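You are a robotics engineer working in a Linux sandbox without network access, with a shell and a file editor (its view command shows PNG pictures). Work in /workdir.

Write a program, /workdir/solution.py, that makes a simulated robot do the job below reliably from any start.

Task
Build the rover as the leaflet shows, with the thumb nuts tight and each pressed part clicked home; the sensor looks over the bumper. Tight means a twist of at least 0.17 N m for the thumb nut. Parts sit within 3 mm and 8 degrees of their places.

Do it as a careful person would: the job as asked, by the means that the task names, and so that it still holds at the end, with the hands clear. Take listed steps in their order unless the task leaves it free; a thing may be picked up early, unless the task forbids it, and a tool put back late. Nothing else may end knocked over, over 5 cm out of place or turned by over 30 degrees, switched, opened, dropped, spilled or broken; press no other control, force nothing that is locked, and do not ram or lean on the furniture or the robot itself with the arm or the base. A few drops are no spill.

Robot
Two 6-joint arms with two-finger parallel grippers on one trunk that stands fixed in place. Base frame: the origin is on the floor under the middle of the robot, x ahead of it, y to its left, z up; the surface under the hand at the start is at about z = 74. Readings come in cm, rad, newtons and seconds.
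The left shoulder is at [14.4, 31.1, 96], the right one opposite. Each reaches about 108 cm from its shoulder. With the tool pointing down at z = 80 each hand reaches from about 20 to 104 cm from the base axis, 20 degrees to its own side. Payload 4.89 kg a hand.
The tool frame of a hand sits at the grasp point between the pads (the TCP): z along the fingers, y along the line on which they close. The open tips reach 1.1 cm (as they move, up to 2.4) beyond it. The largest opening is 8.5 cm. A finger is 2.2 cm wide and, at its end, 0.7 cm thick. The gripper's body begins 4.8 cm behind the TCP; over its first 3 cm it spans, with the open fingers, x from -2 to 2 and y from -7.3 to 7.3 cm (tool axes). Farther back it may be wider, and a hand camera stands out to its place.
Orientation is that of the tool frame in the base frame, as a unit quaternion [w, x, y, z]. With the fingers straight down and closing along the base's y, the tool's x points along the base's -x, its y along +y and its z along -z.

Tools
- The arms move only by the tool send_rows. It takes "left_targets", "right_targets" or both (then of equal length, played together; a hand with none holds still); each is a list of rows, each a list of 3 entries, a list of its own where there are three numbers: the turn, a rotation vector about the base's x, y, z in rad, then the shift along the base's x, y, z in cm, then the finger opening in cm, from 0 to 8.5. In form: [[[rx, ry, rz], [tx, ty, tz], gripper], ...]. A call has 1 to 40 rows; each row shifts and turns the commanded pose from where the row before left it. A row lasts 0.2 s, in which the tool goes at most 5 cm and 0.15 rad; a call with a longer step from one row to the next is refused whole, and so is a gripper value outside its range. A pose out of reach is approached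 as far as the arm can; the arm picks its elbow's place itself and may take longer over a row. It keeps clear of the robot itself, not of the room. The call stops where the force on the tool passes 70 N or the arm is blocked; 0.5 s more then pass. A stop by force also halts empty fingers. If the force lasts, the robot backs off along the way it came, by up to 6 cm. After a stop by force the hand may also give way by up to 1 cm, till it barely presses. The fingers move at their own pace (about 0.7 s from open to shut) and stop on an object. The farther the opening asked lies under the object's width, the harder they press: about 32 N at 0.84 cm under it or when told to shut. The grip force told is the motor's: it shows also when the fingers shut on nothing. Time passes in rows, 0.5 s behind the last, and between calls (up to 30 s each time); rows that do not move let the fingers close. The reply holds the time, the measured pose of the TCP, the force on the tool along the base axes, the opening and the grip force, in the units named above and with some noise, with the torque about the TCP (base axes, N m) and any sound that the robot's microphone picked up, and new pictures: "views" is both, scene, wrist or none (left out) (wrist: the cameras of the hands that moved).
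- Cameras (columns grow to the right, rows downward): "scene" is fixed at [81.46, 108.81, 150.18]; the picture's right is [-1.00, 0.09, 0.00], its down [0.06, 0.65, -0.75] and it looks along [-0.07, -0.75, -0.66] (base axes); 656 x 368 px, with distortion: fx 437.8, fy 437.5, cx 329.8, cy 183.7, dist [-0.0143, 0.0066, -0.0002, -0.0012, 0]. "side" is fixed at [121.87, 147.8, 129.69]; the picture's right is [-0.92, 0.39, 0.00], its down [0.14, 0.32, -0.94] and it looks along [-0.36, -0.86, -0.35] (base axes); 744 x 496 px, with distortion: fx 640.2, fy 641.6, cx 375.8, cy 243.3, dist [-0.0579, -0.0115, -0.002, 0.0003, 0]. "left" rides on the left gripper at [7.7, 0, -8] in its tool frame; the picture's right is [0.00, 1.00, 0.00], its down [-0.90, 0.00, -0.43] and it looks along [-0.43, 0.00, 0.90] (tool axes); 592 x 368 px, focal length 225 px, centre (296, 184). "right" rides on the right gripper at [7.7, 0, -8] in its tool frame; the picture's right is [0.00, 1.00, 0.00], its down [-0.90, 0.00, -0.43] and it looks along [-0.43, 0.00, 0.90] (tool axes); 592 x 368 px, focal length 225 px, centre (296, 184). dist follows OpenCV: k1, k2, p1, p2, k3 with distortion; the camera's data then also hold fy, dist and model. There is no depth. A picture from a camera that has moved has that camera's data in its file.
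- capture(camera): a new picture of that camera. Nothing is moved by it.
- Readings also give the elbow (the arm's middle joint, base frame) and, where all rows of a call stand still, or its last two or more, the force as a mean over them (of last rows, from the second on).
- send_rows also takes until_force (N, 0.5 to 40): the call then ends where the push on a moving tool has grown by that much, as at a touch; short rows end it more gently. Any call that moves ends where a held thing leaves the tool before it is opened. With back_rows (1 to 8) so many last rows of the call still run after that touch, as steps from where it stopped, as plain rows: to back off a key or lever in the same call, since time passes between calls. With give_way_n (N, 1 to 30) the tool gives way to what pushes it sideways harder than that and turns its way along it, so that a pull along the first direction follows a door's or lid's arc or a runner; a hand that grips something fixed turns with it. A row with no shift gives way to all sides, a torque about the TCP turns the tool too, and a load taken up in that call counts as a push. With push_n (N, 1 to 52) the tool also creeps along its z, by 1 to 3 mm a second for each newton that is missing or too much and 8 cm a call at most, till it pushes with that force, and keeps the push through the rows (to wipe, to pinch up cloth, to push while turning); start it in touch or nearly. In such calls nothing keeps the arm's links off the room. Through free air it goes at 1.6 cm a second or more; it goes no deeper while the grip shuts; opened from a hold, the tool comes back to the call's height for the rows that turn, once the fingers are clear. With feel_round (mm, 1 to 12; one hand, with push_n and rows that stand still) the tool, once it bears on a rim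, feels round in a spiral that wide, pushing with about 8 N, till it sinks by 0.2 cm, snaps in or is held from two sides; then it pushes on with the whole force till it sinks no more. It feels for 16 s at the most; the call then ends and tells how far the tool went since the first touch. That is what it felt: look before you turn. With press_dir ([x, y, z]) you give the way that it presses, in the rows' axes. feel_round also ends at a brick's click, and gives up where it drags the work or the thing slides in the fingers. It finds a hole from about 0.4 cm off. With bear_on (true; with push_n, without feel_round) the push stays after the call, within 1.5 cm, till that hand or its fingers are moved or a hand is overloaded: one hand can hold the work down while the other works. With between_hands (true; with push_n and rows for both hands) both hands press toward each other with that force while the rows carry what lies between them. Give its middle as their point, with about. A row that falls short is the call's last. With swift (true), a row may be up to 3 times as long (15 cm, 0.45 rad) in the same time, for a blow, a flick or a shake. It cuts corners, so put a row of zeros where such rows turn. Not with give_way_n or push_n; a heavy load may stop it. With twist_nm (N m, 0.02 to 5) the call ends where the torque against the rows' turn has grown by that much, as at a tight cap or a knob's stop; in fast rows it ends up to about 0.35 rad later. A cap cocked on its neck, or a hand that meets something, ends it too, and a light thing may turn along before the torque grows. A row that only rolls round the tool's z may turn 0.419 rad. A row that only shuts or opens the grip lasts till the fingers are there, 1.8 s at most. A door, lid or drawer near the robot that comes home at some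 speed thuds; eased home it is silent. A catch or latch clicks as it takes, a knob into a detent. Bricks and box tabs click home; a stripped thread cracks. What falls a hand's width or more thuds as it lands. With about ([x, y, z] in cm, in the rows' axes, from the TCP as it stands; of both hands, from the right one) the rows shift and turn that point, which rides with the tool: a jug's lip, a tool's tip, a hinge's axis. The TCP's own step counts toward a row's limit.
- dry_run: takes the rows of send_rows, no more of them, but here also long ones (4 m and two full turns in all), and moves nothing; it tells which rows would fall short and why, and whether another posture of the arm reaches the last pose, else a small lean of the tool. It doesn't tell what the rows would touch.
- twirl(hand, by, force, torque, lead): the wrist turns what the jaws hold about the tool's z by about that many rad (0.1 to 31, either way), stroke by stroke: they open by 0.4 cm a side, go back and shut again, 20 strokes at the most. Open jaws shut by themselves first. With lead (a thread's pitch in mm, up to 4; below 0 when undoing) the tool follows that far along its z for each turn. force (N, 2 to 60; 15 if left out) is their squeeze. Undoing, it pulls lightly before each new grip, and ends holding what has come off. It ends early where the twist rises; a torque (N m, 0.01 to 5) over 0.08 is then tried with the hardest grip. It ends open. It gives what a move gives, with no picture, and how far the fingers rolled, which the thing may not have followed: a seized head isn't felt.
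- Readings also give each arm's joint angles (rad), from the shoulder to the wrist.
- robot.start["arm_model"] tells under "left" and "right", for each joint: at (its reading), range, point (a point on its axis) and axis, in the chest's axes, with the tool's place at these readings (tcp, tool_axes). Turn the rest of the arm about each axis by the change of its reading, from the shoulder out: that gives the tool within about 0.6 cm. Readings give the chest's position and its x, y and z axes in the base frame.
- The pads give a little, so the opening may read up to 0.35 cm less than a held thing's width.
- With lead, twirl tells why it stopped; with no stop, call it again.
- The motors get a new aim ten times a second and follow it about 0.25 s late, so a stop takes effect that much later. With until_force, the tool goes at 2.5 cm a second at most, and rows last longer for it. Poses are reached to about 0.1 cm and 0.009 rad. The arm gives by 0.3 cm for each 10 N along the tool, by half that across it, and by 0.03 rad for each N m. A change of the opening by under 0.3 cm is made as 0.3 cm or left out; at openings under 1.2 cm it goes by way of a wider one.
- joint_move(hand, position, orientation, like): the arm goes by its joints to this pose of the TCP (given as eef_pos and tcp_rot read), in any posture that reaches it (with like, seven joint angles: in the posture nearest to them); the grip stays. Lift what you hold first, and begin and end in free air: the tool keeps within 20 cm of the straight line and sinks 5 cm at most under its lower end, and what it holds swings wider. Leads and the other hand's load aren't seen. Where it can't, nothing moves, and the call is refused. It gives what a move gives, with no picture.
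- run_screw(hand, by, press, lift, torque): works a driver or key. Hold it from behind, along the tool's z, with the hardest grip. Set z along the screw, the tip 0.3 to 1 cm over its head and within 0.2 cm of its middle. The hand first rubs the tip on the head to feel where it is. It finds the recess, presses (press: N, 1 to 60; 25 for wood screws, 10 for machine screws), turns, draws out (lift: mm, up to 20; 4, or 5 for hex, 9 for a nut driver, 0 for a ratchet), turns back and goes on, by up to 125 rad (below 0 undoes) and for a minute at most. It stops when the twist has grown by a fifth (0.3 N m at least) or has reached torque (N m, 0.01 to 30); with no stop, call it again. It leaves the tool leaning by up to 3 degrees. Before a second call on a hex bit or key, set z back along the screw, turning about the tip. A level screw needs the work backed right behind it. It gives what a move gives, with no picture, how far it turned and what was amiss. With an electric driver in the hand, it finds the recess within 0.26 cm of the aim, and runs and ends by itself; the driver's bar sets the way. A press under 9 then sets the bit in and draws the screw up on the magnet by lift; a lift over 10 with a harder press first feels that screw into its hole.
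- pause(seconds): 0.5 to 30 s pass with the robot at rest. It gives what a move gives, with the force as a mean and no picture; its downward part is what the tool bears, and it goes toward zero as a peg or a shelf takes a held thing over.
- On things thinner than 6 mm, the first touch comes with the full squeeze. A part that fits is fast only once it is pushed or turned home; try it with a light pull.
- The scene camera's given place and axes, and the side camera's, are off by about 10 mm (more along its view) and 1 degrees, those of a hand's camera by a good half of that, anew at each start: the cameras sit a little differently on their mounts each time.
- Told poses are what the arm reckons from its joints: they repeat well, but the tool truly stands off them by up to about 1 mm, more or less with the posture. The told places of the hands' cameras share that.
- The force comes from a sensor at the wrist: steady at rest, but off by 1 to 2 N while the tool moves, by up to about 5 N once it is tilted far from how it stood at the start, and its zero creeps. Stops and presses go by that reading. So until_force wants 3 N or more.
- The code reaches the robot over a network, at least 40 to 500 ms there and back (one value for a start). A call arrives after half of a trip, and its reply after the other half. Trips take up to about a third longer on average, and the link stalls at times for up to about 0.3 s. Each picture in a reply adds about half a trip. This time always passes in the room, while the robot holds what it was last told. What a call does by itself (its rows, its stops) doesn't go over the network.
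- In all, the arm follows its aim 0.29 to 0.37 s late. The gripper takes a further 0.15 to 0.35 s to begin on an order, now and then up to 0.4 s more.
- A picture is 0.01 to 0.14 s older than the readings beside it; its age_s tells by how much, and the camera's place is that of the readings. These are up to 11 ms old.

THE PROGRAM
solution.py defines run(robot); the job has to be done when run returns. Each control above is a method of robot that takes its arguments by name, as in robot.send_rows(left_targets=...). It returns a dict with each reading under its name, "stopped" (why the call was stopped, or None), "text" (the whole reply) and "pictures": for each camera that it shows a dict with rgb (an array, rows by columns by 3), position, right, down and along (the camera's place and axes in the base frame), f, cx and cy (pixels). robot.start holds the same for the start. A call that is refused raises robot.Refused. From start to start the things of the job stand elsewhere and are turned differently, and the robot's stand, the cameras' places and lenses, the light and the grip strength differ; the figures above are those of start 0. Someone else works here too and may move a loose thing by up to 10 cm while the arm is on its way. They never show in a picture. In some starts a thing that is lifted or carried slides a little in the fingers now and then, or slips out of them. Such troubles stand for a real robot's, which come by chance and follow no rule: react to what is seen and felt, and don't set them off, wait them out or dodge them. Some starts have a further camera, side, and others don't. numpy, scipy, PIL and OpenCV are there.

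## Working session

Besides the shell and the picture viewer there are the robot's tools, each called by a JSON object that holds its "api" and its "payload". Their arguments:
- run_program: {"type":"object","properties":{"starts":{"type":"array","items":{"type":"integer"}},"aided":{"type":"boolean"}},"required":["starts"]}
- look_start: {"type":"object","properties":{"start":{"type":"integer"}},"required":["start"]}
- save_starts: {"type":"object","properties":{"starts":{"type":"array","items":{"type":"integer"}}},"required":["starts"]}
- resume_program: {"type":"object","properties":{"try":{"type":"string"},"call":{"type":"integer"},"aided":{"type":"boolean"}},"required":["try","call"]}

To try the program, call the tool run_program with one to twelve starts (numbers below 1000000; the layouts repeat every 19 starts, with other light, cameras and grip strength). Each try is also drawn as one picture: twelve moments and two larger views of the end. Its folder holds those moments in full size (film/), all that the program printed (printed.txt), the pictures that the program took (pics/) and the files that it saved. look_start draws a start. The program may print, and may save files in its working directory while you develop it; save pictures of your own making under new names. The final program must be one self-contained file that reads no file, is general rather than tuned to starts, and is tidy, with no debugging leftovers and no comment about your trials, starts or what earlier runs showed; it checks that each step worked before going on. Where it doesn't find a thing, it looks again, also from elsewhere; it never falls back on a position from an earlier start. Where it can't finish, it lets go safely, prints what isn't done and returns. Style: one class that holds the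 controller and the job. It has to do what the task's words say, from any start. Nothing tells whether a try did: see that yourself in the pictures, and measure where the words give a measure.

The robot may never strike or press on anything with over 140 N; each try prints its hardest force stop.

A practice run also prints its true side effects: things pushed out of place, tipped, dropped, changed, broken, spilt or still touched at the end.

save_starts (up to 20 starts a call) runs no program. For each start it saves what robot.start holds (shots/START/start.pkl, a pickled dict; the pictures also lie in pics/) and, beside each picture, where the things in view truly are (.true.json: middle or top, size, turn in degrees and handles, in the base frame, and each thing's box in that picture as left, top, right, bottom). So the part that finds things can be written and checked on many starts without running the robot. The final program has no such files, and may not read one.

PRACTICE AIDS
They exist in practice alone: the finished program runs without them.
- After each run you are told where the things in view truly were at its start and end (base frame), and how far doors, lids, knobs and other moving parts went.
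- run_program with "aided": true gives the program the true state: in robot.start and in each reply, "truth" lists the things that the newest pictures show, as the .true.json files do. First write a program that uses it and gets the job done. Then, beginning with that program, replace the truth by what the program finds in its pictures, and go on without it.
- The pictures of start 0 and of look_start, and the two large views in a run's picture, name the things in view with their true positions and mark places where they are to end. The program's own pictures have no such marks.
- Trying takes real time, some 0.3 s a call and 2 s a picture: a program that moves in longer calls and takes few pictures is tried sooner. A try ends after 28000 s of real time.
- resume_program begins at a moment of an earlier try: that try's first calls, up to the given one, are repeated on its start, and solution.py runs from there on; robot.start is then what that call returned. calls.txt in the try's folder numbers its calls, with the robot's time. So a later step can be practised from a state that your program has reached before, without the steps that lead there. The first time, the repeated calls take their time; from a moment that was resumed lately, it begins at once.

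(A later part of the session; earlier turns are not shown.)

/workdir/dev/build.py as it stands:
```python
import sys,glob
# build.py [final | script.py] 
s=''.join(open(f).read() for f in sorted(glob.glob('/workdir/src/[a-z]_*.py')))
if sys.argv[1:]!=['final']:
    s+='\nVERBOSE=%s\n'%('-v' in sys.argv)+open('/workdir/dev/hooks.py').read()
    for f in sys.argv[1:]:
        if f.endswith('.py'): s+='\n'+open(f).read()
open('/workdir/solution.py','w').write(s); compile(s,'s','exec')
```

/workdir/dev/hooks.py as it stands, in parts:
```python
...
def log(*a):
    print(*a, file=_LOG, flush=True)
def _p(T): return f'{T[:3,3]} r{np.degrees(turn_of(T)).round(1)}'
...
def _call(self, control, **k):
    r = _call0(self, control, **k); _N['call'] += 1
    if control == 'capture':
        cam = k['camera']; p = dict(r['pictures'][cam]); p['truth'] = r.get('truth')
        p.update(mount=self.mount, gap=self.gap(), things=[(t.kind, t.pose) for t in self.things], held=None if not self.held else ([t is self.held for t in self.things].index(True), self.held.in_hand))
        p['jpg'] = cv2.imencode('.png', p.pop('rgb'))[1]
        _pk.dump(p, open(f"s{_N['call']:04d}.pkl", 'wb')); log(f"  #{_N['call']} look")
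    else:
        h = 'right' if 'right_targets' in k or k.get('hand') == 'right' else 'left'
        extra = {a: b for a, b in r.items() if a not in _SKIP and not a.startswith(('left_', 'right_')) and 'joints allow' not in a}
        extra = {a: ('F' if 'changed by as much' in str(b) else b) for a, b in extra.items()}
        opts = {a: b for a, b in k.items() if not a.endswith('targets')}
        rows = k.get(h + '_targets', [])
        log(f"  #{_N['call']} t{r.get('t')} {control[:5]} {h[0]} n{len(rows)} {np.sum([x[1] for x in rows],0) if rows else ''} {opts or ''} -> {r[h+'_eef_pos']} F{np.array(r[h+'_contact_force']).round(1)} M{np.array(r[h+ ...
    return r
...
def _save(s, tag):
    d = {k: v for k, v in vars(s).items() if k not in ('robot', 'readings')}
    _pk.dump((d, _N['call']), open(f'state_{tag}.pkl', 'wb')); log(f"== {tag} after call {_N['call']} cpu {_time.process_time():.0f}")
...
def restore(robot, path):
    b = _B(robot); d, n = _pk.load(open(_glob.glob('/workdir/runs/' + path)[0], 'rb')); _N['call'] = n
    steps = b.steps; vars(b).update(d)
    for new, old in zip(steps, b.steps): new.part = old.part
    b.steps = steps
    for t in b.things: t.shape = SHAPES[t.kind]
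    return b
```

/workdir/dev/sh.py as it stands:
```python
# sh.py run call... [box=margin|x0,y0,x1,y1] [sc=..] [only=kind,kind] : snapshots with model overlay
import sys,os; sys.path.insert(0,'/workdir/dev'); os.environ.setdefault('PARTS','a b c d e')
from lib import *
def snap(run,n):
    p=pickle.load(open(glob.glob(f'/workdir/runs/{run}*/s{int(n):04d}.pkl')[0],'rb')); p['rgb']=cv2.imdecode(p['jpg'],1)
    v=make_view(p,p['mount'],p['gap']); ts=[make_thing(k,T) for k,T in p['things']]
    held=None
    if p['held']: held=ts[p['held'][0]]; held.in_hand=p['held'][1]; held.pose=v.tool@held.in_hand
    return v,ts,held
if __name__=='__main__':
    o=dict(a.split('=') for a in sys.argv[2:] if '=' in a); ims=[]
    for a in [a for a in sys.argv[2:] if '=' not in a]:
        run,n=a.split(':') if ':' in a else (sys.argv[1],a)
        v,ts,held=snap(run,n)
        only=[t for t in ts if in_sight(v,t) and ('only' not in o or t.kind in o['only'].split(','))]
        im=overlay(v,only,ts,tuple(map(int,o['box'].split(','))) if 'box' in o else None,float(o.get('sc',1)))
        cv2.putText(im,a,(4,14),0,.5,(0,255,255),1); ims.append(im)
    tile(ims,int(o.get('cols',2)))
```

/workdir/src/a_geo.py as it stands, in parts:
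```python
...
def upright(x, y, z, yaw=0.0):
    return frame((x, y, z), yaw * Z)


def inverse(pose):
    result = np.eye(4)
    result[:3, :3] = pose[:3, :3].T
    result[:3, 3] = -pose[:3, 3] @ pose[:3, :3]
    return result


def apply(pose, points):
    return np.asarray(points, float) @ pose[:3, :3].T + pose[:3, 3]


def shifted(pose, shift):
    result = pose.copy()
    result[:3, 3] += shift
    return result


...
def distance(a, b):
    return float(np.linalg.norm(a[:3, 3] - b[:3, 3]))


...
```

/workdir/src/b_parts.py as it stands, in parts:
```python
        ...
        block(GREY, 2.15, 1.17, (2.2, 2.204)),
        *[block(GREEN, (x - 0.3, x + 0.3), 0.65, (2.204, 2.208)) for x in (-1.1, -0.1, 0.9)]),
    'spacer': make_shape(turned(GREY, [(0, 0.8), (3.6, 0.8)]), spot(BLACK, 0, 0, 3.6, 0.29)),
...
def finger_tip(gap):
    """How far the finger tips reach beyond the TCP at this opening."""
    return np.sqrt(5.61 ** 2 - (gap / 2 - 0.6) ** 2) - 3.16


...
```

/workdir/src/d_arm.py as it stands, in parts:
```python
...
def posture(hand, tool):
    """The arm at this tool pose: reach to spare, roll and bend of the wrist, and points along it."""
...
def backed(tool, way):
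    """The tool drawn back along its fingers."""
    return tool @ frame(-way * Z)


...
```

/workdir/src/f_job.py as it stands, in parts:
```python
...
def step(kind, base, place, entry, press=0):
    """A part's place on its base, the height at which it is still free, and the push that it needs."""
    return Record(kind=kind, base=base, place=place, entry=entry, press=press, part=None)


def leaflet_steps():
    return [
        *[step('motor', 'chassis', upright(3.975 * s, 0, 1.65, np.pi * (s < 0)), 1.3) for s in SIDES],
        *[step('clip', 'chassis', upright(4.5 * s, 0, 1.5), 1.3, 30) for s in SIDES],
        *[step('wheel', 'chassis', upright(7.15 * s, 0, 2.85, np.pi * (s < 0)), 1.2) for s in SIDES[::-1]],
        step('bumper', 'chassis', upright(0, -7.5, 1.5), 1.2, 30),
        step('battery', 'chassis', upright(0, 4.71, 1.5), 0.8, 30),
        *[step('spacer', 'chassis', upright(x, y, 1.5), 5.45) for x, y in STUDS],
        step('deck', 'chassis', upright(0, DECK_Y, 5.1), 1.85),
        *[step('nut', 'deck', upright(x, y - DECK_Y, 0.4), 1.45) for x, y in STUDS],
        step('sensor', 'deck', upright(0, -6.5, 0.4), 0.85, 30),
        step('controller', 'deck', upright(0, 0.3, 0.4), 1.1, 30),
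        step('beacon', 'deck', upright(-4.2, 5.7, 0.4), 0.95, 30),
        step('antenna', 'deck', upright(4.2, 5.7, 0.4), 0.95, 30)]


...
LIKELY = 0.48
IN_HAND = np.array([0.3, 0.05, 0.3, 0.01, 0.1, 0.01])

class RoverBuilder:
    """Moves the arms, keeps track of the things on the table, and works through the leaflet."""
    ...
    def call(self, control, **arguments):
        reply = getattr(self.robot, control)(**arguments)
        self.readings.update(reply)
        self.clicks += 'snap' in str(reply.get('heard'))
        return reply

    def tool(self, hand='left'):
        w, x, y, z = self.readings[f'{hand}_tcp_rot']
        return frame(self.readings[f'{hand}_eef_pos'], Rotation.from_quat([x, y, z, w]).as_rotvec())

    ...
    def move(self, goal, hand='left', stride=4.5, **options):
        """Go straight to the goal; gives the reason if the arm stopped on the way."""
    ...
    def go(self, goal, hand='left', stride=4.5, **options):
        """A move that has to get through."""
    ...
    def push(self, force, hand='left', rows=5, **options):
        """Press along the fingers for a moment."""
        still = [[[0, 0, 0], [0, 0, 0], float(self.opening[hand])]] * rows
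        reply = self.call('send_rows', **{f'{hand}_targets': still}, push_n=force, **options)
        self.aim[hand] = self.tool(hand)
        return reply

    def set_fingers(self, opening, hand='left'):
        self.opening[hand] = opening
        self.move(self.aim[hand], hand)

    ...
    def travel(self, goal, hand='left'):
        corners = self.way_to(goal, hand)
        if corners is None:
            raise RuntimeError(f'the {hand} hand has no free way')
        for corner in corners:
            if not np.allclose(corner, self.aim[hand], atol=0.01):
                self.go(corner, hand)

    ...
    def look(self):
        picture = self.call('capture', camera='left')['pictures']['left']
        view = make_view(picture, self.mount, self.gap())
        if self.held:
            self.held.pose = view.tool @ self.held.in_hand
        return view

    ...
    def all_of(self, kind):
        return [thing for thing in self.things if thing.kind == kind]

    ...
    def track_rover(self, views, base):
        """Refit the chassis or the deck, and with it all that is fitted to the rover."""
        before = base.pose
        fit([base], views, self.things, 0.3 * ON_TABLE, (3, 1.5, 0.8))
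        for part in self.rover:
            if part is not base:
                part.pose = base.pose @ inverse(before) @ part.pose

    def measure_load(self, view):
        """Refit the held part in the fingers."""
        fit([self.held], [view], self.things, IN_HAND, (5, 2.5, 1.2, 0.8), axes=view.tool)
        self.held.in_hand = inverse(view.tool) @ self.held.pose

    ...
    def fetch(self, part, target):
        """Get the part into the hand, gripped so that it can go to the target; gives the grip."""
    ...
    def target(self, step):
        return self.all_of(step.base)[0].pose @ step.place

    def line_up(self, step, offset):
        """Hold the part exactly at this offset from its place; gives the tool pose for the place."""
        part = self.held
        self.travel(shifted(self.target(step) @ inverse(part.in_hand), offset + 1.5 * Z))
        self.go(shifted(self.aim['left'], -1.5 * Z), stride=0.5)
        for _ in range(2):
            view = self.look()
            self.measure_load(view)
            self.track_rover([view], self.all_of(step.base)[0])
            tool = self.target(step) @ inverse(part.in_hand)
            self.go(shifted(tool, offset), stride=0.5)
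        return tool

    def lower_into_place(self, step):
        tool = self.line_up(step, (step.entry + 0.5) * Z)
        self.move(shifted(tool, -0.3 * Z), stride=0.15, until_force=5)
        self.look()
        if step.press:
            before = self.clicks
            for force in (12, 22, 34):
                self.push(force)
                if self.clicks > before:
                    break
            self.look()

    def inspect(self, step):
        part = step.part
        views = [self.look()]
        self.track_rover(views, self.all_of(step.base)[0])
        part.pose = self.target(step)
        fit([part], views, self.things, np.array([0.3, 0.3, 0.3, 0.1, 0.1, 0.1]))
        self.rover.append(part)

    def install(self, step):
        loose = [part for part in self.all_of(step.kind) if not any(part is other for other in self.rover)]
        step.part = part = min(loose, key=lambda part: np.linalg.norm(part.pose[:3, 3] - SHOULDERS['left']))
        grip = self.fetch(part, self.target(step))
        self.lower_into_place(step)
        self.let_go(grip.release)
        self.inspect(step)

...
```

View /tmp/a.png

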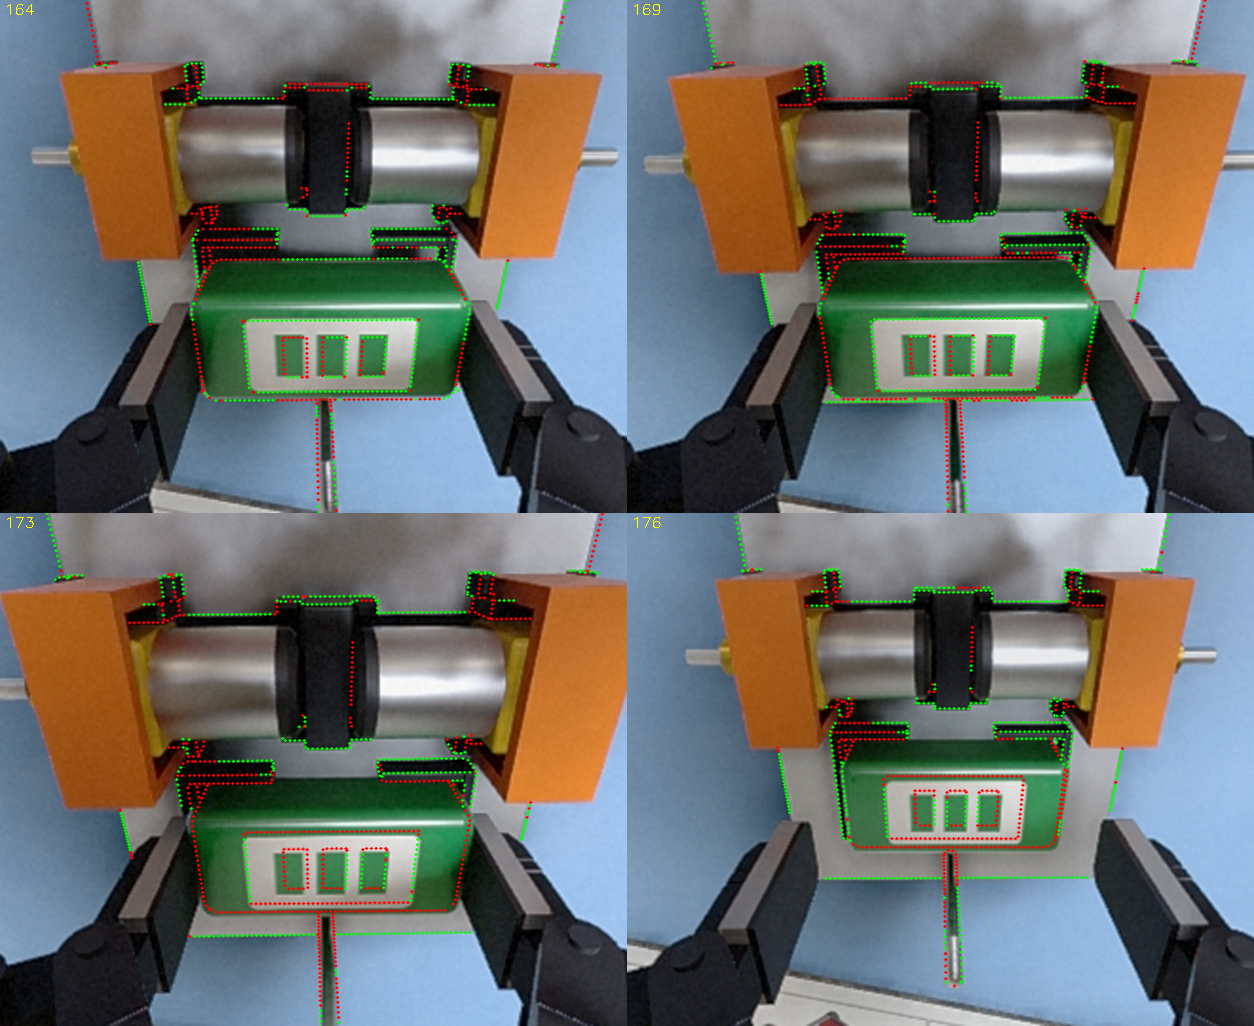

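```bash
cd /workdir; sed -i 's/for x in (-1.1, -0.1, 0.9)\]/for x in (-1.05, 0, 1.05)]/; s/(x - 0.3, x + 0.3), 0.65/(x - 0.33, x + 0.33), 0.67/' src/b_parts.py
cat > /tmp/x.py <<'E'
def run(robot):
    b=RoverBuilder(robot); _N['call']=172
    b.opening['left']=5.8
    b.push(42); b.push(52,rows=10)
    T=b.tool()
    b.move(shifted(T,0.1*Z),stride=.1)
    b.call('pause',seconds=1)
    b.move(shifted(T,0.7*Z),stride=.1,until_force=4)
    b.call('pause',seconds=1)
    b.look()
E
python3 dev/build.py /tmp/x.py
```

```text
(no output)
```

{"api": "resume_program", "payload": {"try": "007_start0", "call": 172}}

```text
start 0: the program ran to its end; ended at 281 s after 7 calls; force stops 0; side effects: rover chassis is still touched; rover battery is still touched; picture: runs/008_start0/film.png
truly, at the start (base frame, cm): rover chassis middle [82.7, 34.1, 77.4], turned -110.0 degrees; gear motor middle [94.0, 44.2, 75.2], turned 45.0 degrees; gear motor middle [100.0, 42.1, 75.2], turned 25.0 degrees; rover battery middle [105.6, 60.3, 75.1], turned -142.0 degrees; spacer middle [70.2, 27.2, 75.8], turned -119.0 degrees; spacer middle [63.1, 30.2, 75.8], turned -102.0 degrees; spacer middle [65.8, 19.4, 75.8], turned -105.0 degrees; rover deck middle [73.5, 9.7, 76.3], turned -152.0 degrees; motor clip middle [93.7, 54.7, 75.5], turned -135.0 degrees; rover wheel middle [112.0, 52.5, 77.6], turned -57.0 degrees; motor clip middle [88.6, 49.9, 75.5], turned -134.0 degrees; rover wheel middle [107.2, 49.8, 77.6], turned -57.0 degrees; bumper middle [84.8, 55.6, 75.1], turned -143.0 degrees; thumb nut middle [50.5, 19.6, 74.6], turned -167.0 degrees; thumb nut middle [52.9, 10.6, 74.6], turned -155.0 degrees; thumb nut middle [44.8, 14.6, 74.6], turned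 -106.0 degrees
truly, at the end (base frame, cm): rover chassis middle [82.7, 34.0, 77.4], turned -110.0 degrees; gear motor middle [83.8, 37.9, 76.8], turned -2.0 degrees; gear motor middle [81.0, 30.4, 76.8], turned 109.0 degrees; rover battery middle [86.9, 32.7, 77.0], turned 70.0 degrees; spacer middle [70.2, 27.2, 75.8], turned -119.0 degrees; spacer middle [63.1, 30.2, 75.8], turned -102.0 degrees; spacer middle [65.8, 19.4, 75.8], turned -105.0 degrees; rover deck middle [73.5, 9.7, 76.3], turned -152.0 degrees; motor clip middle [80.8, 29.9, 77.0], turned -111.0 degrees; rover wheel middle [112.0, 52.5, 77.6], turned -57.0 degrees; motor clip middle [84.0, 38.4, 77.0], turned -110.0 degrees; rover wheel middle [107.2, 49.8, 77.6], turned -57.0 degrees; bumper middle [75.4, 36.8, 76.6], turned -110.0 degrees; thumb nut middle [50.5, 19.6, 74.6], turned -167.0 degrees; thumb nut middle [52.9, 10.6, 74.6], turned -155.0 degrees; thumb nut middle [44.8, 14.6, 74.6], turned -106.0 degrees
```

```bash
cd /workdir; cat runs/008_start0/log.txt | cut -c1-220
```

```text
  #173 t271.3 send_ l n5 [0 0 0] {'push_n': 42} -> [87.03, 32.7, 77.92] F[-2.1  1.3 37.2] M[ 0.12  0.28 -0.02] g7.13/32.0  
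  #174 t274.1 send_ l n10 [0 0 0] {'push_n': 52} -> [87.03, 32.67, 77.79] F[-5.1  2.7 50.9] M[-0.27  0.65 -0.04] g7.25/31.4  
  #175 t275.2 send_ l n1 [0.  0.  0.1]  -> [87.06, 32.71, 77.82] F[-4.6  2.7 48.9] M[-0.39  0.59  0.02] g7.2/32.0  
  #176 t276.9 pause l n0  {'seconds': 1} -> [87.06, 32.7, 77.81] F[-4.5  2.7 48.6] M[-0.35  0.59 -0.01] g7.2/31.6  
  #177 t279.2 send_ l n7 [0.  0.  0.6] {'until_force': 4} -> [87.07, 32.71, 77.83] F[-1.   3.1 38. ] M[-0.4  0.5  0. ] g7.2/31.5  
  #178 t280.8 pause l n0  {'seconds': 1} -> [87.07, 32.71, 77.83] F[-1.   3.  38.2] M[-0.38  0.52 -0.01] g7.2/31.7  
  #179 look
```

```bash
cd /workdir; cat > /tmp/x.py <<'E'
def run(robot):
    b=restore(robot,'007_start0/state_08*')
    bat=b.all_of('battery')[0]
    b.set_fingers(0)
    T=b.tool(); T[:3,3]=apply(bat.pose,(2.2+finger_tip(0))*Z)
    b.go(shifted(T,0.7*Z))
    b.move(shifted(T,-0.5*Z),stride=.1,until_force=4)
    for f in (15,30,45):
        r=b.push(f)
    log(r['text'])
    b.move(shifted(b.tool(),4*Z),stride=1)
    b.move(shifted(b.aim['left'],1*Z),stride=1)
    b.look()
E
python3 dev/build.py /tmp/x.py
```

```text
(no output)
```

{"api": "resume_program", "payload": {"try": "007_start0", "call": 176}}

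```text
start 0: the program ran to its end; ended at 290 s after 9 calls; force stops 0; side effects: none; picture: runs/009_start0/film.png
truly, at the start (base frame, cm): rover chassis middle [82.7, 34.1, 77.4], turned -110.0 degrees; gear motor middle [94.0, 44.2, 75.2], turned 45.0 degrees; gear motor middle [100.0, 42.1, 75.2], turned 25.0 degrees; rover battery middle [105.6, 60.3, 75.1], turned -142.0 degrees; spacer middle [70.2, 27.2, 75.8], turned -119.0 degrees; spacer middle [63.1, 30.2, 75.8], turned -102.0 degrees; spacer middle [65.8, 19.4, 75.8], turned -105.0 degrees; rover deck middle [73.5, 9.7, 76.3], turned -152.0 degrees; motor clip middle [93.7, 54.7, 75.5], turned -135.0 degrees; rover wheel middle [112.0, 52.5, 77.6], turned -57.0 degrees; motor clip middle [88.6, 49.9, 75.5], turned -134.0 degrees; rover wheel middle [107.2, 49.8, 77.6], turned -57.0 degrees; bumper middle [84.8, 55.6, 75.1], turned -143.0 degrees; thumb nut middle [50.5, 19.6, 74.6], turned -167.0 degrees; thumb nut middle [52.9, 10.6, 74.6], turned -155.0 degrees; thumb nut middle [44.8, 14.6, 74.6], turned -106.0 degrees
truly, at the end (base frame, cm): rover chassis middle [82.7, 34.0, 77.4], turned -110.0 degrees; gear motor middle [83.8, 37.9, 76.8], turned -3.0 degrees; gear motor middle [81.0, 30.4, 76.8], turned 71.0 degrees; rover battery middle [87.0, 32.7, 77.0], turned 70.0 degrees; spacer middle [70.2, 27.2, 75.8], turned -119.0 degrees; spacer middle [63.1, 30.2, 75.8], turned -102.0 degrees; spacer middle [65.8, 19.4, 75.8], turned -105.0 degrees; rover deck middle [73.5, 9.7, 76.3], turned -152.0 degrees; motor clip middle [80.8, 29.9, 77.0], turned -111.0 degrees; rover wheel middle [112.0, 52.5, 77.6], turned -57.0 degrees; motor clip middle [84.0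, 38.4, 77.0], turned -110.0 degrees; rover wheel middle [107.2, 49.8, 77.6], turned -57.0 degrees; bumper middle [75.4, 36.8, 76.6], turned -110.0 degrees; thumb nut middle [50.5, 19.6, 74.6], turned -167.0 degrees; thumb nut middle [52.9, 10.6, 74.6], turned -155.0 degrees; thumb nut middle [44.8, 14.6, 74.6], turned -106.0 degrees
```

```bash
cd /workdir; cat runs/009_start0/log.txt | cut -c1-320
```

```text
  #177 t276.6 send_ l n1 [0. 0. 0.]  -> [86.75, 32.62, 81.74] F[0.9 0.2 0.3] M[-0.03  0.14  0.02] g0.0/20.1  
  #178 t277.6 send_ l n1 [ 0.12 -0.02  0.07]  -> [86.88, 32.59, 81.84] F[0.6 0.2 0.1] M[-0.01  0.1   0.01] g0.0/19.8  
  #179 t281.6 send_ l n22 [ 0.03 -0.02 -2.19] {'until_force': 4} -> [86.86, 32.59, 80.52] F[ 1.1 -0.2  1.5] M[0.05 0.17 0.05] g0.0/19.7 {'stopped in row 17 (left hand)': 'F'} STOP stopped in row 17 (left hand): the force on the tool changed
  #180 t283.5 send_ l n5 [0 0 0] {'push_n': 15} -> [86.86, 32.59, 80.51] F[-2.7 -0.2 13.8] M[0.13 0.29 0.05] g0.0/20.2  
  #181 t285.4 send_ l n5 [0 0 0] {'push_n': 30} -> [86.86, 32.58, 80.49] F[-7.9 -0.3 30.2] M[0.19 0.38 0.04] g0.0/20.0  
  #182 t287.2 send_ l n5 [0 0 0] {'push_n': 45} -> [86.86, 32.58, 80.48] F[-12.1  -0.3  44.8] M[0.25 0.5  0.07] g0.0/19.9  
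t: 287.2
left_eef_pos: [86.86, 32.58, 80.48]
left_tcp_rot: [0.004, 0.177, 0.984, 0.005]
left_contact_force: [-12.1, -0.3, 44.8]
left_mean force: [-11.34, -0.34, 41.84]
left_wrist_torque: [0.25, 0.5, 0.07]
left_finger_gap: 0.0
left_grip_force: 19.9
left_joint angles: [-0.047, 0.951, 0.0, 1.045, 2.004, 1.578, -0.405]
left_elbow: [40.58, 42.89, 120.71]
right_eef_pos: [41.79, -40.08, 108.06]
right_tcp_rot: [0.001, 0.0, 1.0, 0.0]
right_contact_force: [0.2, -0.3, 0.0]
right_mean force: [0.13, -0.33, 0.07]
right_wrist_torque: [0.06, 0.03, 0.01]
right_finger_gap: 8.51
right_grip_force: 0.1
right_joint angles: [-0.326, -0.377, 0.0, 2.032, 1.655, 1.571, -0.326]
right_elbow: [-8.61, -36.3, 135.5]
left joints allow a turn about the tool's z of: [2.618, -3.316]
chest position: [-0.13, -0.05, 96.0]
chest axes: [[1.0, 0.0, 0.0016], [0.0, 1.0, 0.0005], [-0.0016, -0.0005, 1.0]]
  #183 t288.8 send_ l n4 [0. 0. 4.]  -> [86.92, 32.59, 82.09] F[0.9 0.2 0.4] M[-0.03  0.14  0.02] g0.0/20.6  
  #184 t289.9 send_ l n1 [0. 0. 1.]  -> [86.89, 32.59, 83.07] F[1.2 0.4 0.2] M[-0.06  0.2   0.03] g0.0/20.6  
  #185 look
```

```bash
cd /workdir; python3 dev/sh.py 009 185 007:176 only=battery,chassis box=190,100,410,280 sc=2.8
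```

```text
(no output)
```

View /tmp/a.png

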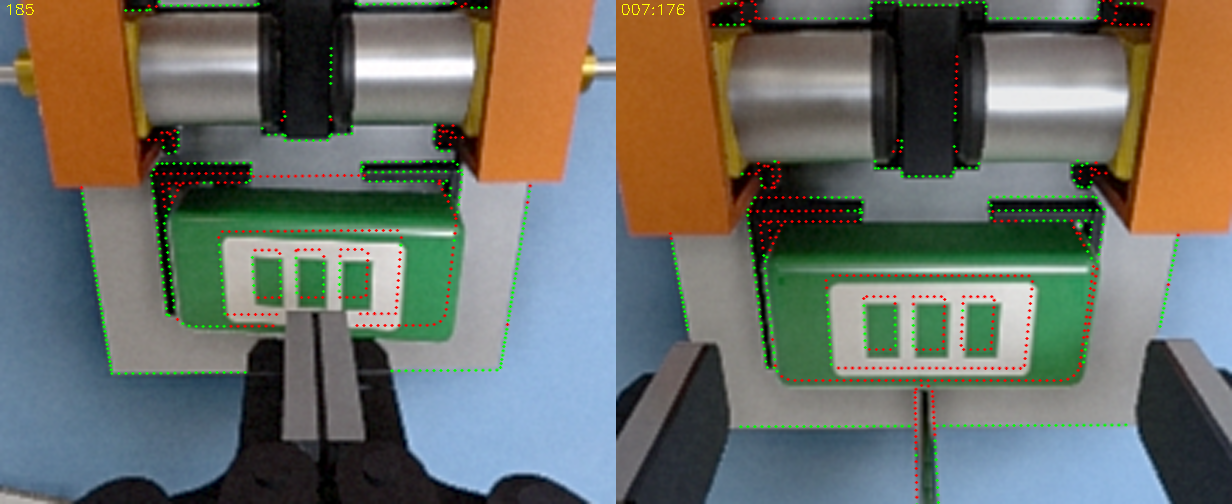

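```bash
cd /workdir; cat > /tmp/x.py <<'E'
def run(robot):
    b=restore(robot,'007_start0/state_08*'); _N['call']=168
    b.aim['left']=b.tool(); b.opening['left']=5.8
    bat=b.all_of('battery')[0]
    r=b.push(10,feel_round=4)
    b.look()
    b.push(1)
    b.set_fingers(7.7)
    b.go(backed(b.tool(),4.5),stride=1.5)
    b.look()
    b.set_fingers(0)
    T=b.tool(); T[:3,3]=apply(bat.pose,(2.2+finger_tip(0))*Z)
    b.go(shifted(T,0.7*Z))
    b.move(shifted(T,-0.5*Z),stride=.1,until_force=4)
    for f in (30,45,1):
        r=b.push(f)
    b.move(shifted(b.tool(),4*Z),stride=1)
    b.look()
E
python3 dev/build.py /tmp/x.py; grep -E '#13[3-5]' runs/007_start0/log.txt
```

```text
  #133 look
  #134 t212.2 send_ l n1 [0. 0. 0.]  -> [75.38, 36.86, 78.4] F[0.9 0.1 0.8] M[-0.02  0.14  0.03] g2.92/0.1  
  #135 t213.9 send_ l n4 [0.05 0.04 4.5 ]  -> [75.4, 36.87, 81.31] F[1.1 0.5 0. ] M[-0.04  0.16  0.03] g2.92/0.0  
```

{"api": "resume_program", "payload": {"try": "007_start0", "call": 168}}

```text
start 0: the program ran to its end; ended at 290 s after 14 calls; force stops 0; side effects: none; picture: runs/010_start0/film.png
truly, at the start (base frame, cm): rover chassis middle [82.7, 34.1, 77.4], turned -110.0 degrees; gear motor middle [94.0, 44.2, 75.2], turned 45.0 degrees; gear motor middle [100.0, 42.1, 75.2], turned 25.0 degrees; rover battery middle [105.6, 60.3, 75.1], turned -142.0 degrees; spacer middle [70.2, 27.2, 75.8], turned -119.0 degrees; spacer middle [63.1, 30.2, 75.8], turned -102.0 degrees; spacer middle [65.8, 19.4, 75.8], turned -105.0 degrees; rover deck middle [73.5, 9.7, 76.3], turned -152.0 degrees; motor clip middle [93.7, 54.7, 75.5], turned -135.0 degrees; rover wheel middle [112.0, 52.5, 77.6], turned -57.0 degrees; motor clip middle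 [88.6, 49.9, 75.5], turned -134.0 degrees; rover wheel middle [107.2, 49.8, 77.6], turned -57.0 degrees; bumper middle [84.8, 55.6, 75.1], turned -143.0 degrees; thumb nut middle [50.5, 19.6, 74.6], turned -167.0 degrees; thumb nut middle [52.9, 10.6, 74.6], turned -155.0 degrees; thumb nut middle [44.8, 14.6, 74.6], turned -106.0 degrees
truly, at the end (base frame, cm): rover chassis middle [82.7, 34.0, 77.4], turned -110.0 degrees; gear motor middle [83.8, 37.9, 76.8], turned 94.0 degrees; gear motor middle [81.0, 30.4, 76.8], turned 71.0 degrees; rover battery middle [86.8, 32.6, 76.5], turned 69.0 degrees; spacer middle [70.2, 27.2, 75.8], turned -119.0 degrees; spacer middle [63.1, 30.2, 75.8], turned -102.0 degrees; spacer middle [65.8, 19.4, 75.8], turned -105.0 degrees; rover deck middle [73.5, 9.7, 76.3], turned -152.0 degrees; motor clip middle [80.8, 29.9, 77.0], turned -111.0 degrees; rover wheel middle [112.0, 52.5, 77.6], turned -57.0 degrees; motor clip middle [84.0, 38.4, 77.0], turned -110.0 degrees; rover wheel middle [107.2, 49.8, 77.6], turned -57.0 degrees; bumper middle [75.4, 36.8, 76.6], turned -110.0 degrees; thumb nut middle [50.5, 19.6, 74.6], turned -167.0 degrees; thumb nut middle [52.9, 10.6, 74.6], turned -155.0 degrees; thumb nut middle [44.8, 14.6, 74.6], turned -106.0 degrees
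```

```bash
cd /workdir; cat runs/010_start0/log.txt | cut -c1-420
```

```text
  #169 t269.5 send_ l n5 [0 0 0] {'push_n': 10, 'feel_round': 4} -> [86.84, 32.64, 78.14] F[0.8 0.7 1.7] M[-0.06  0.07  0.01] g6.99/31.6 {'the left tool went since the first touch': [0.07, 0.02, -0.79], 'stopped in row 5 (left hand)': 'it sank and bears again, or is held from two sides; the commanded pose is now the measured one'} STOP stopped in row 5 (left hand): it sank and bears again, or is
  #170 look
  #171 t271.8 send_ l n5 [0 0 0] {'push_n': 1} -> [86.81, 32.63, 78.21] F[ 0.6  0.4 -0.1] M[-0.04  0.1   0.02] g6.99/31.8  
  #172 t273.4 send_ l n1 [0. 0. 0.]  -> [86.81, 32.63, 78.22] F[0.7 0.3 1.1] M[-0.04  0.09  0.01] g7.73/0.1  
  #173 t275.1 send_ l n4 [-0.03  0.    4.51]  -> [86.82, 32.65, 82.74] F[1.1 0.  0.3] M[0.01 0.16 0.03] g7.73/0.1  
  #174 look
  #175 t277.6 send_ l n1 [0. 0. 0.]  -> [86.82, 32.64, 82.73] F[1.2 0.2 0.1] M[-0.01  0.17  0.03] g0.0/22.7  
  #176 t278.7 send_ l n1 [ 0.12 -0.06 -1.87]  -> [86.9, 32.62, 80.85] F[1.1 0.1 0.8] M[0.   0.17 0.03] g0.0/23.2  
  #177 t282.0 send_ l n13 [ 0.   0.  -1.2] {'until_force': 4} -> [86.94, 32.59, 80.08] F[1.2 0.4 1.5] M[-0.05  0.2   0.04] g0.0/23.3 {'stopped in row 13 (left hand)': 'F'} STOP stopped in row 13 (left hand): the force on the tool changed
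  #178 t283.8 send_ l n5 [0 0 0] {'push_n': 30} -> [86.94, 32.59, 80.07] F[-7.4  0.8 30.1] M[0.   0.57 0.04] g0.0/22.2  
  #179 t285.7 send_ l n5 [0 0 0] {'push_n': 45} -> [86.94, 32.58, 80.06] F[-11.5   1.   44.8] M[0.02 0.73 0.02] g0.0/21.8  
  #180 t287.6 send_ l n5 [0 0 0] {'push_n': 1} -> [86.94, 32.59, 80.08] F[1.4 0.5 1.2] M[-0.05  0.2   0.03] g0.0/23.0  
  #181 t289.2 send_ l n4 [0. 0. 4.]  -> [86.94, 32.61, 84.07] F[0.9 0.3 0.3] M[-0.04  0.14  0.03] g0.0/23.2  
  #182 look
```

```bash
cd /workdir
python3 - <<'E'
p='src/f_job.py'; s=open(p).read()
a=s.index("    def line_up("); b=s.index("    def inspect(")
s=s[:a]+'''    def line_up(self, step, offset):
        """Hold the part exactly at this offset from its place; gives the tool pose for the place."""
        part = self.held
        self.travel(shifted(self.target(step) @ inverse(part.in_hand), offset + 1.5 * Z))
        self.go(shifted(self.aim['left'], -1.5 * Z), stride=0.5)
        for _ in range(3):
            view = self.look()
            self.measure_load(view)
            self.track_rover([view], self.all_of(step.base)[0])
            tool = self.target(step) @ inverse(part.in_hand)
            correction = distance(shifted(tool, offset), self.aim['left'])
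            self.go(shifted(tool, offset), stride=0.5)
            if correction < 0.3:
                break
        return tool

    def lower_into_place(self, step):
        tool = self.line_up(step, (step.entry + 0.5) * Z)
        self.move(shifted(tool, -0.4 * Z), stride=0.2, until_force=5)
        if (self.tool() - tool)[2, 3] > 0.25 and step.kind != 'nut':
            self.push(10, feel_round=4)
        self.look()
        if step.press:
            before = self.clicks
            for force in (10, 16, 22, 28, 34, 42):
                self.push(force)
                if self.clicks > before:
                    break
            self.push(1)
            self.look()

'''+s[b:]
s=s.replace("IN_HAND = np.array([0.3, 0.05, 0.3, 0.01, 0.1, 0.01])","IN_HAND = np.array([0.03, 0.05, 0.5, 0.01, 0.02, 0.01])")
s=s.replace("upright(0, 4.71, 1.5), 0.8, 30)","upright(0, 4.71, 1.5), 0.8)")
open(p,'w').write(s)
E
cat > /tmp/x.py <<'E'
def run(robot):
    b=restore(robot,'006_start0/state_04*')
    for st in b.steps[6:12]: b.install(st)
    st=b.steps[12]
    st.part=min(b.all_of('nut'),key=lambda p: distance(p.pose,b.rover[0].pose))
    g=b.fetch(st.part,b.target(st))
    b.lower_into_place(st)
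    log('target tool', _p(b.target(st)@inverse(st.part.in_hand)))
    _save(b,'12_nut')
    for k in range(3):
        r=b.call('twirl',hand='left',by=3.14,lead=1.5,torque=0.25)
        b.look()
    log(r['text'])
E
python3 dev/build.py /tmp/x.py
```

```text
(no output)
```

{"api": "resume_program", "payload": {"try": "006_start0", "call": 111}}

```text
start 0: the program ran to its end; ended at 464 s after 151 calls; force stops 0; side effects: rover chassis is still touched; picture: runs/011_start0/film.png
truly, at the start (base frame, cm): rover chassis middle [82.7, 34.1, 77.4], turned -110.0 degrees; gear motor middle [94.0, 44.2, 75.2], turned 45.0 degrees; gear motor middle [100.0, 42.1, 75.2], turned 25.0 degrees; rover battery middle [105.6, 60.3, 75.1], turned -142.0 degrees; spacer middle [70.2, 27.2, 75.8], turned -119.0 degrees; spacer middle [63.1, 30.2, 75.8], turned -102.0 degrees; spacer middle [65.8, 19.4, 75.8], turned -105.0 degrees; rover deck middle [73.5, 9.7, 76.3], turned -152.0 degrees; motor clip middle [93.7, 54.7, 75.5], turned -135.0 degrees; rover wheel middle [112.0, 52.5, 77.6], turned -57.0 degrees; motor clip middle [88.6, 49.9, 75.5], turned -134.0 degrees; rover wheel middle [107.2, 49.8, 77.6], turned -57.0 degrees; bumper middle [84.8, 55.6, 75.1], turned -143.0 degrees; thumb nut middle [50.5, 19.6, 74.6], turned -167.0 degrees; thumb nut middle [52.9, 10.6, 74.6], turned -155.0 degrees; thumb nut middle [44.8, 14.6, 74.6], turned -106.0 degrees
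truly, at the end (base frame, cm): rover chassis middle [82.9, 34.0, 77.4], turned -111.0 degrees; gear motor middle [84.0, 37.8, 76.8], turned 68.0 degrees; gear motor middle [81.2, 30.4, 76.8], turned 72.0 degrees; rover battery middle [87.0, 32.6, 76.5], turned 69.0 degrees; spacer middle [90.3, 31.3, 77.3], turned -139.0 degrees; spacer middle [80.0, 40.1, 77.3], turned -122.0 degrees; spacer middle [76.7, 31.5, 77.3], turned -132.0 degrees; rover deck middle [84.3, 33.6, 79.8], turned -111.0 degrees; motor clip middle [81.0, 29.9, 77.0], turned -111.0 degrees; rover wheel middle [112.0, 52.5, 77.6], turned -57.0 degrees; motor clip middle [84.2, 38.4, 77.0], turned -110.0 degrees; rover wheel middle [107.2, 49.8, 77.6], turned -57.0 degrees; bumper middle [75.6, 36.8, 76.6], turned -110.0 degrees; thumb nut middle [85.8, 43.8, 75.3], turned -137.0 degrees; thumb nut middle [52.9, 10.6, 74.6], turned -155.0 degrees; thumb nut middle [44.8, 14.6, 74.6], turned -106.0 degrees
```

```bash
cd /workdir; sed -i "s/' + r\['stopped'\]\[:60\] if/' + r['stopped'][29:90] if/; s/extra = {a: ('F' if 'changed by as much' in str(b) else b) for a, b in extra.items()}/extra = {a[-22:]: b for a, b in extra.items() if not a.startswith('stopped in')}/" dev/hooks.py; grep -E "until_force': 5|push_n|heard|^ [a-zA-Z]|==|twirl|rror|^target" runs/011_start0/log.txt | sed -e "s/'stopped in row.*//; s/send_ l //" | cut -c1-400; tail -22 runs/011_start0/log.txt | grep -v '^right\|^chest'
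```

```text
== 06_bumper after call 111 cpu 2
 pick bumper at [84.88 55.75 74.  ] w2.2 lean0 spare12.6 roll-0.3
 shows bumper True d [-0.05 -0.03  0.  ] r[ 0.  -0.  -0.1]
 load bumper sup0.64 d [ 0.04 -0.   -0.01] r[-0.  -0.3  0.1]
 track chassis sup0.66 d [0.03 0.02 0.  ] r[-0.  0.  0.]
  #126 t201.4 n11 [ 0.   0.  -2.1] {'until_force': 5} -> [75.41, 36.88, 79.38] F[ 0.6  0.4 -0.3] M[-0.08  0.13 -0.01] g2.21/31.4 {
  #127 t219.4 n5 [0 0 0] {'push_n': 10, 'feel_round': 4} -> [75.48, 36.89, 78.49] F[-2.9  0.4  7.7] M[0.   0.11 0.09] g2.21/31.9 {'the left tool went since the first touch': [0.06, 0.02, 0.0]} 
  #129 t221.7 n5 [0 0 0] {'push_n': 10} -> [75.48, 36.89, 78.49] F[-1.8  0.5  9.3] M[-0.04  0.14  0.  ] g2.21/31.9  
  #130 t223.5 n5 [0 0 0] {'push_n': 16} -> [75.49, 36.89, 78.48] F[-3.6  0.4 15.6] M[-0.05  0.18 -0.01] g2.21/32.1  
  #131 t225.3 n5 [0 0 0] {'push_n': 22} -> [75.49, 36.9, 78.47] F[-5.4  0.3 21.9] M[-0.05  0.24 -0.03] g2.21/31.8  
  #132 t227.2 n5 [0 0 0] {'push_n': 28} -> [75.41, 36.91, 78.37] F[-8.   0.3 26.8] M[-0.04  0.37 -0.02] g2.21/31.8 {'heard': 'snap'} 
  #133 t229.1 n5 [0 0 0] {'push_n': 1} -> [75.41, 36.91, 78.37] F[ 1.   0.5 -2.2] M[-0.01  0.13 -0.02] g2.21/31.7  
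 track chassis sup0.63 d [ 0.01  0.1  -0.  ] r[-0.   0.  -0.6]
 INSPECT bumper None sup0.75 [ 0.01 -0.04 -0.04] r[-1.2  0.3  0.2] clicks 1
== 07_battery after call 137 cpu 3
 pick battery at [105.7   60.36  74.  ] w3.4 lean30 spare0.3 roll-0.3
 shows battery True d [-0.01  0.01 -0.  ] r[-0.   0.  -0.1]
 load battery sup0.37 d [ 0.05  0.02 -0.06] r[ 0.2  0.2 -0.1]
 load battery sup0.31 d [-0.   -0.01  0.01] r[ 0.2 -0.2 -0.1]
 pick battery at [82.95 19.37 74.  ] w7.0 lean0 spare12.4 roll-1.2
 shows battery True d [-0.01 -0.04 -0.  ] r[-0.  -0.   0.1]
 load battery sup0.52 d [ 0.04  0.02 -0.01] r[-0.2  0.6 -0.1]
 track chassis sup0.40 d [-0.04 -0.02 -0.  ] r[ 0.  0. -0.]
  #167 t282.5 n9 [ 0.   0.  -1.7] {'until_force': 5} -> [86.91, 32.47, 78.27] F[ 1.2 -0.1  1.2] M[0.05 0.17 0.04] g6.99/32.1 {
 track chassis sup0.49 d [ 0.01 -0.02  0.  ] r[-0.  -0.   0.1]
 INSPECT battery None sup0.68 [-0.09 -0.14  0.09] r[-2.5  0.9 -0.1] clicks 1
== 08_spacer after call 171 cpu 7
 pick spacer at [63.03 30.27 74.  ] w1.6 lean0 spare34.6 roll0.1
 shows spacer True d [0.04 0.01 0.  ] r[-0.  -0.  -0.6]
 load spacer sup0.53 d [ 0.02  0.   -0.02] r[-0.   0.2 -0. ]
 track chassis sup0.44 d [ 0.02  0.03 -0.  ] r[-0.   0.   0.1]
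  #182 t308.0 n32 [ 0.    0.   -6.35] {'until_force': 5} -> [79.81, 40.03, 79.91] F[ 1.  -0.2  1.9] M[0.05 0.13 0.04] g1.56/31.8 {
 track chassis sup0.44 d [-0.01  0.01 -0.  ] r[-0.  -0.  -0.1]
 INSPECT spacer None sup0.54 [ 0.02 -0.03  0.1 ] r[ 0.8  0.  -0.1] clicks 1
== 09_spacer after call 186 cpu 8
 pick spacer at [65.8  19.45 74.  ] w1.6 lean0 spare28.8 roll-0.1
 shows spacer True d [0.05 0.03 0.  ] r[0.  0.  2.5]
 load spacer sup0.55 d [ 0.05  0.   -0.  ] r[ 0.   0.6 -0. ]
 track chassis sup0.54 d [-0.03  0.02 -0.  ] r[ 0.  -0.  -0.1]
  #199 t330.6 n32 [ 0.    0.   -6.35] {'until_force': 5} -> [76.64, 31.53, 85.19] F[0.8 0.4 0.4] M[-0.06  0.11  0.01] g1.52/31.7 {
  #200 t351.9 n5 [0 0 0] {'push_n': 10, 'feel_round': 4} -> [76.74, 31.52, 79.83] F[ 0.6 -2.3  7.7] M[-0.02  0.12  0.05] g1.52/31.5 {'the left tool went since the first touch': [-0.02, 0.03, -0.02]} 
 track chassis sup0.57 d [-0.06  0.07 -0.  ] r[-0.   0.   0.7]
 INSPECT spacer None sup0.56 [-0.05 -0.04  0.1 ] r[ 0.8 -0.  -0. ] clicks 1
== 10_spacer after call 204 cpu 9
 pick spacer at [70.17 27.23 74.  ] w1.6 lean0 spare26.8 roll0.0
 shows spacer True d [0.04 0.03 0.  ] r[ 0. -0.  2.]
 load spacer sup0.51 d [ 0.03  0.01 -0.01] r[-0.2  0.2 -0. ]
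 track chassis sup0.55 d [ 0.   -0.04  0.  ] r[-0. -0. -0.]
  #218 t381.4 n32 [ 0.    0.   -6.35] {'until_force': 5} -> [90.31, 31.3, 79.91] F[0.3 0.3 1.9] M[-0.06  0.08  0.04] g1.52/32.3 {
 track chassis sup0.51 d [ 0.02 -0.01  0.  ] r[-0. -0.  0.]
 INSPECT spacer None sup0.58 [-0.01  0.01  0.06] r[ 0.7 -0.2 -0.4] clicks 1
== 11_deck after call 222 cpu 10
 pick deck at [73.55  9.7  75.6 ] w1.2 lean0 spare17.4 roll-0.7
 shows deck True d [-0.03 -0.02  0.  ] r[ 0.  -0.  -0.1]
 load deck sup0.61 d [ 0.02  0.01 -0.02] r[-0. -0. -0.]
 track chassis sup0.42 d [-0.    0.08 -0.  ] r[ 0.   0.  -0.2]
  #236 t409.4 n14 [ 0.    0.   -2.75] {'until_force': 5} -> [84.5, 33.5, 82.06] F[-0.3  0.6  1. ] M[-0.11  0.03  0.06] g1.2/32.4 {
 track chassis sup0.35 d [ 0.01 -0.04  0.  ] r[0. 0. 0.]
 INSPECT deck None sup0.64 [-0.06  0.07 -0.07] r[-0.1 -0.   0. ] clicks 1
 pick nut at [50.52 19.65 74.  ] w2.4 lean0 spare43.4 roll-0.0
 shows nut True d [ 0.01 -0.03 -0.  ] r[  0.   -0.  -18.2]
 pick nut at [50.54 19.62 74.  ] w2.4 lean0 spare43.4 roll0.0
 shows nut True d [-0.  0. -0.] r[  0.   -0.  -16.4]
 pick nut at [50.54 19.62 74.  ] w2.4 lean0 spare43.4 roll0.1
 shows nut True d [ 0.   -0.01 -0.  ] r[ 0.  -0.  -6.2]
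 load nut sup0.27 d [-0.   -0.01  0.04] r[ 0.1 -0.1  0. ]
 track deck sup0.58 d [0.03 0.02 0.  ] r[-0.   0.  -0.1]
  #255 t435.8 n12 [ 0.    0.   -2.35] {'until_force': 5} -> [80.0, 40.08, 83.48] F[-1.2  0.2  0.2] M[-0.07  0.11  0.03] g2.48/31.6 {
target tool [80.02 40.11 82.16] r[  14.8 -179.3   -0.7]
== 12_nut after call 256 cpu 14
  #257 t458.3 twirl l n0  {'hand': 'left', 'by': 3.14, 'lead': 1.5, 'torque': 0.25} -> [80.03, 40.13, 83.3] F[1.1 0.5 0.7] M[-0.03  0.16  0.04] g0.0/26.0 {'fingers rolled': 2.618, 'strokes': 2} STOP the grip shut on nothing
  #259 t461.2 twirl l n0  {'hand': 'left', 'by': 3.14, 'lead': 1.5, 'torque': 0.25} -> [80.03, 40.13, 83.3] F[0.9 0.4 0.5] M[-0.03  0.14  0.03] g0.0/26.0 {'fingers rolled': 0.0, 'strokes': 0} STOP the jaws are shut, and hold nothing
  #261 t463.9 twirl l n0  {'hand': 'left', 'by': 3.14, 'lead': 1.5, 'torque': 0.25} -> [80.03, 40.13, 83.3] F[1.  0.6 0.6] M[-0.05  0.15  0.03] g0.0/25.7 {'fingers rolled': 0.0, 'strokes': 0} STOP the jaws are shut, and hold nothing
left_tcp_rot: [-0.003, -0.336, 0.942, 0.008]
left_contact_force: [1.0, 0.6, 0.6]
left_mean force: [0.97, 0.46, 0.63]
left_wrist_torque: [-0.05, 0.15, 0.03]
left_finger_gap: 0.0
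left_grip_force: 25.7
left_joint angles: [-0.152, 0.754, 0.0, 1.335, 2.079, 1.585, 0.534]
left_elbow: [34.8, 45.7, 126.99]
fingers rolled: 0.0
strokes: 0
stopped: the jaws are shut, and hold nothing
```

```bash
cd /workdir; ls runs/011_start0/s02[45]*; python3 dev/sh.py 011 246 253 256 258 only=nut box=196,130,396,300 sc=3
```

```text
runs/011_start0/s0240.pkl
runs/011_start0/s0242.pkl
runs/011_start0/s0244.pkl
runs/011_start0/s0246.pkl
runs/011_start0/s0253.pkl
runs/011_start0/s0256.pkl
runs/011_start0/s0258.pkl
```

View /tmp/a.png

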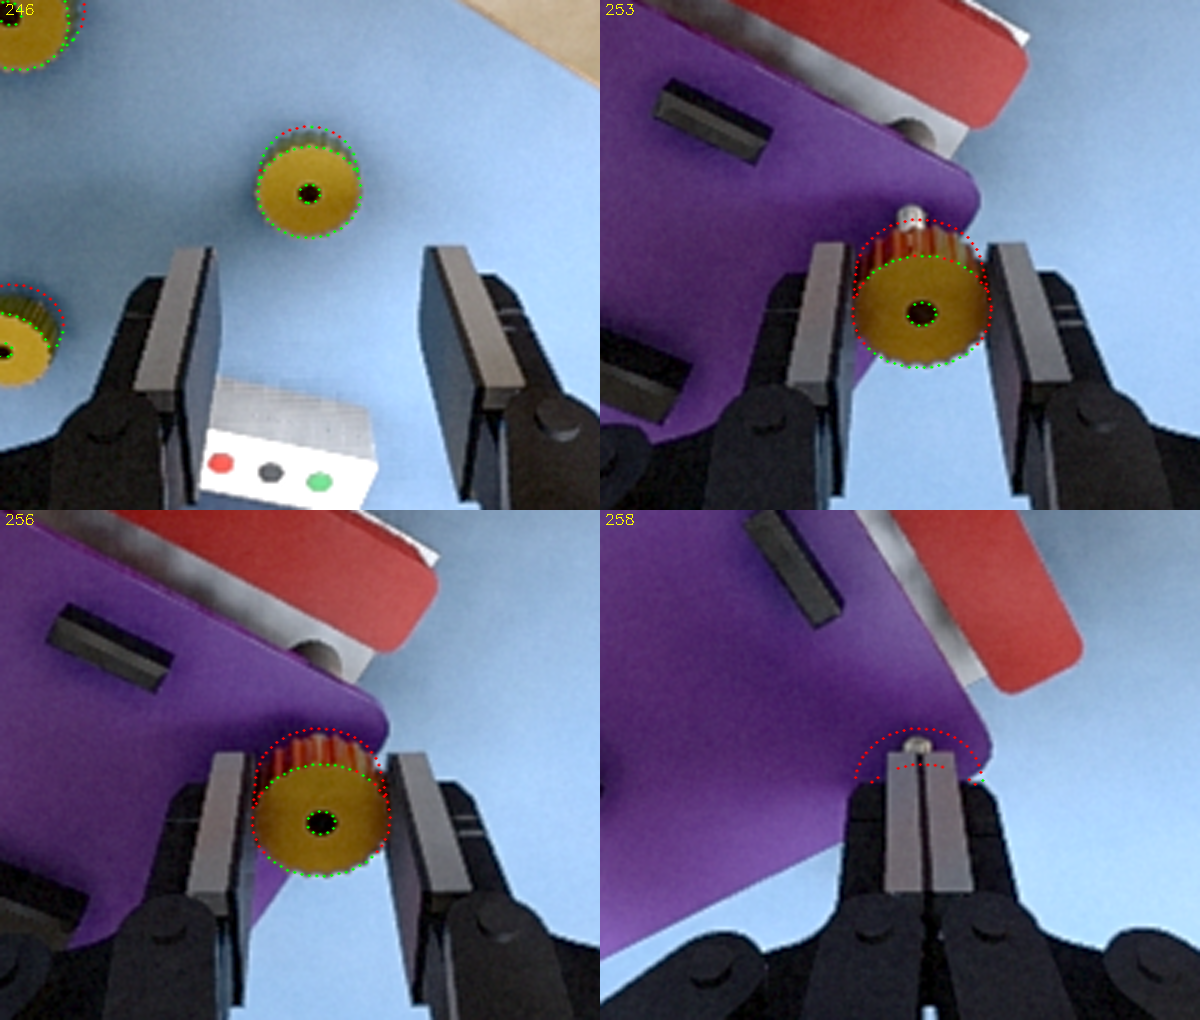

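```bash
cd /workdir; cat > /tmp/x.py <<'E'
def spin(b,angle,**o):
    n=int(np.ceil(abs(angle)/0.2)); z=b.tool()[:3,2]
    r=b.call('send_rows',left_targets=[[(z*angle/n).tolist(),[0,0,0],b.opening['left']]]*n,**o)
    log('   allow',r["left joints allow a turn about the tool's z of"], 'roll',posture('left',b.tool()).roll, 'q6',r['left_joint angles'][-1])
def run(robot):
    b=restore(robot,'011_start0/state_12*')
    b.push(6)
    spin(b,-2.4,push_n=6)
    for k in range(5): spin(b,1.0,push_n=6,twist_nm=0.25)
    b.look()
E
python3 dev/build.py /tmp/x.py
```

```text
(no output)
```

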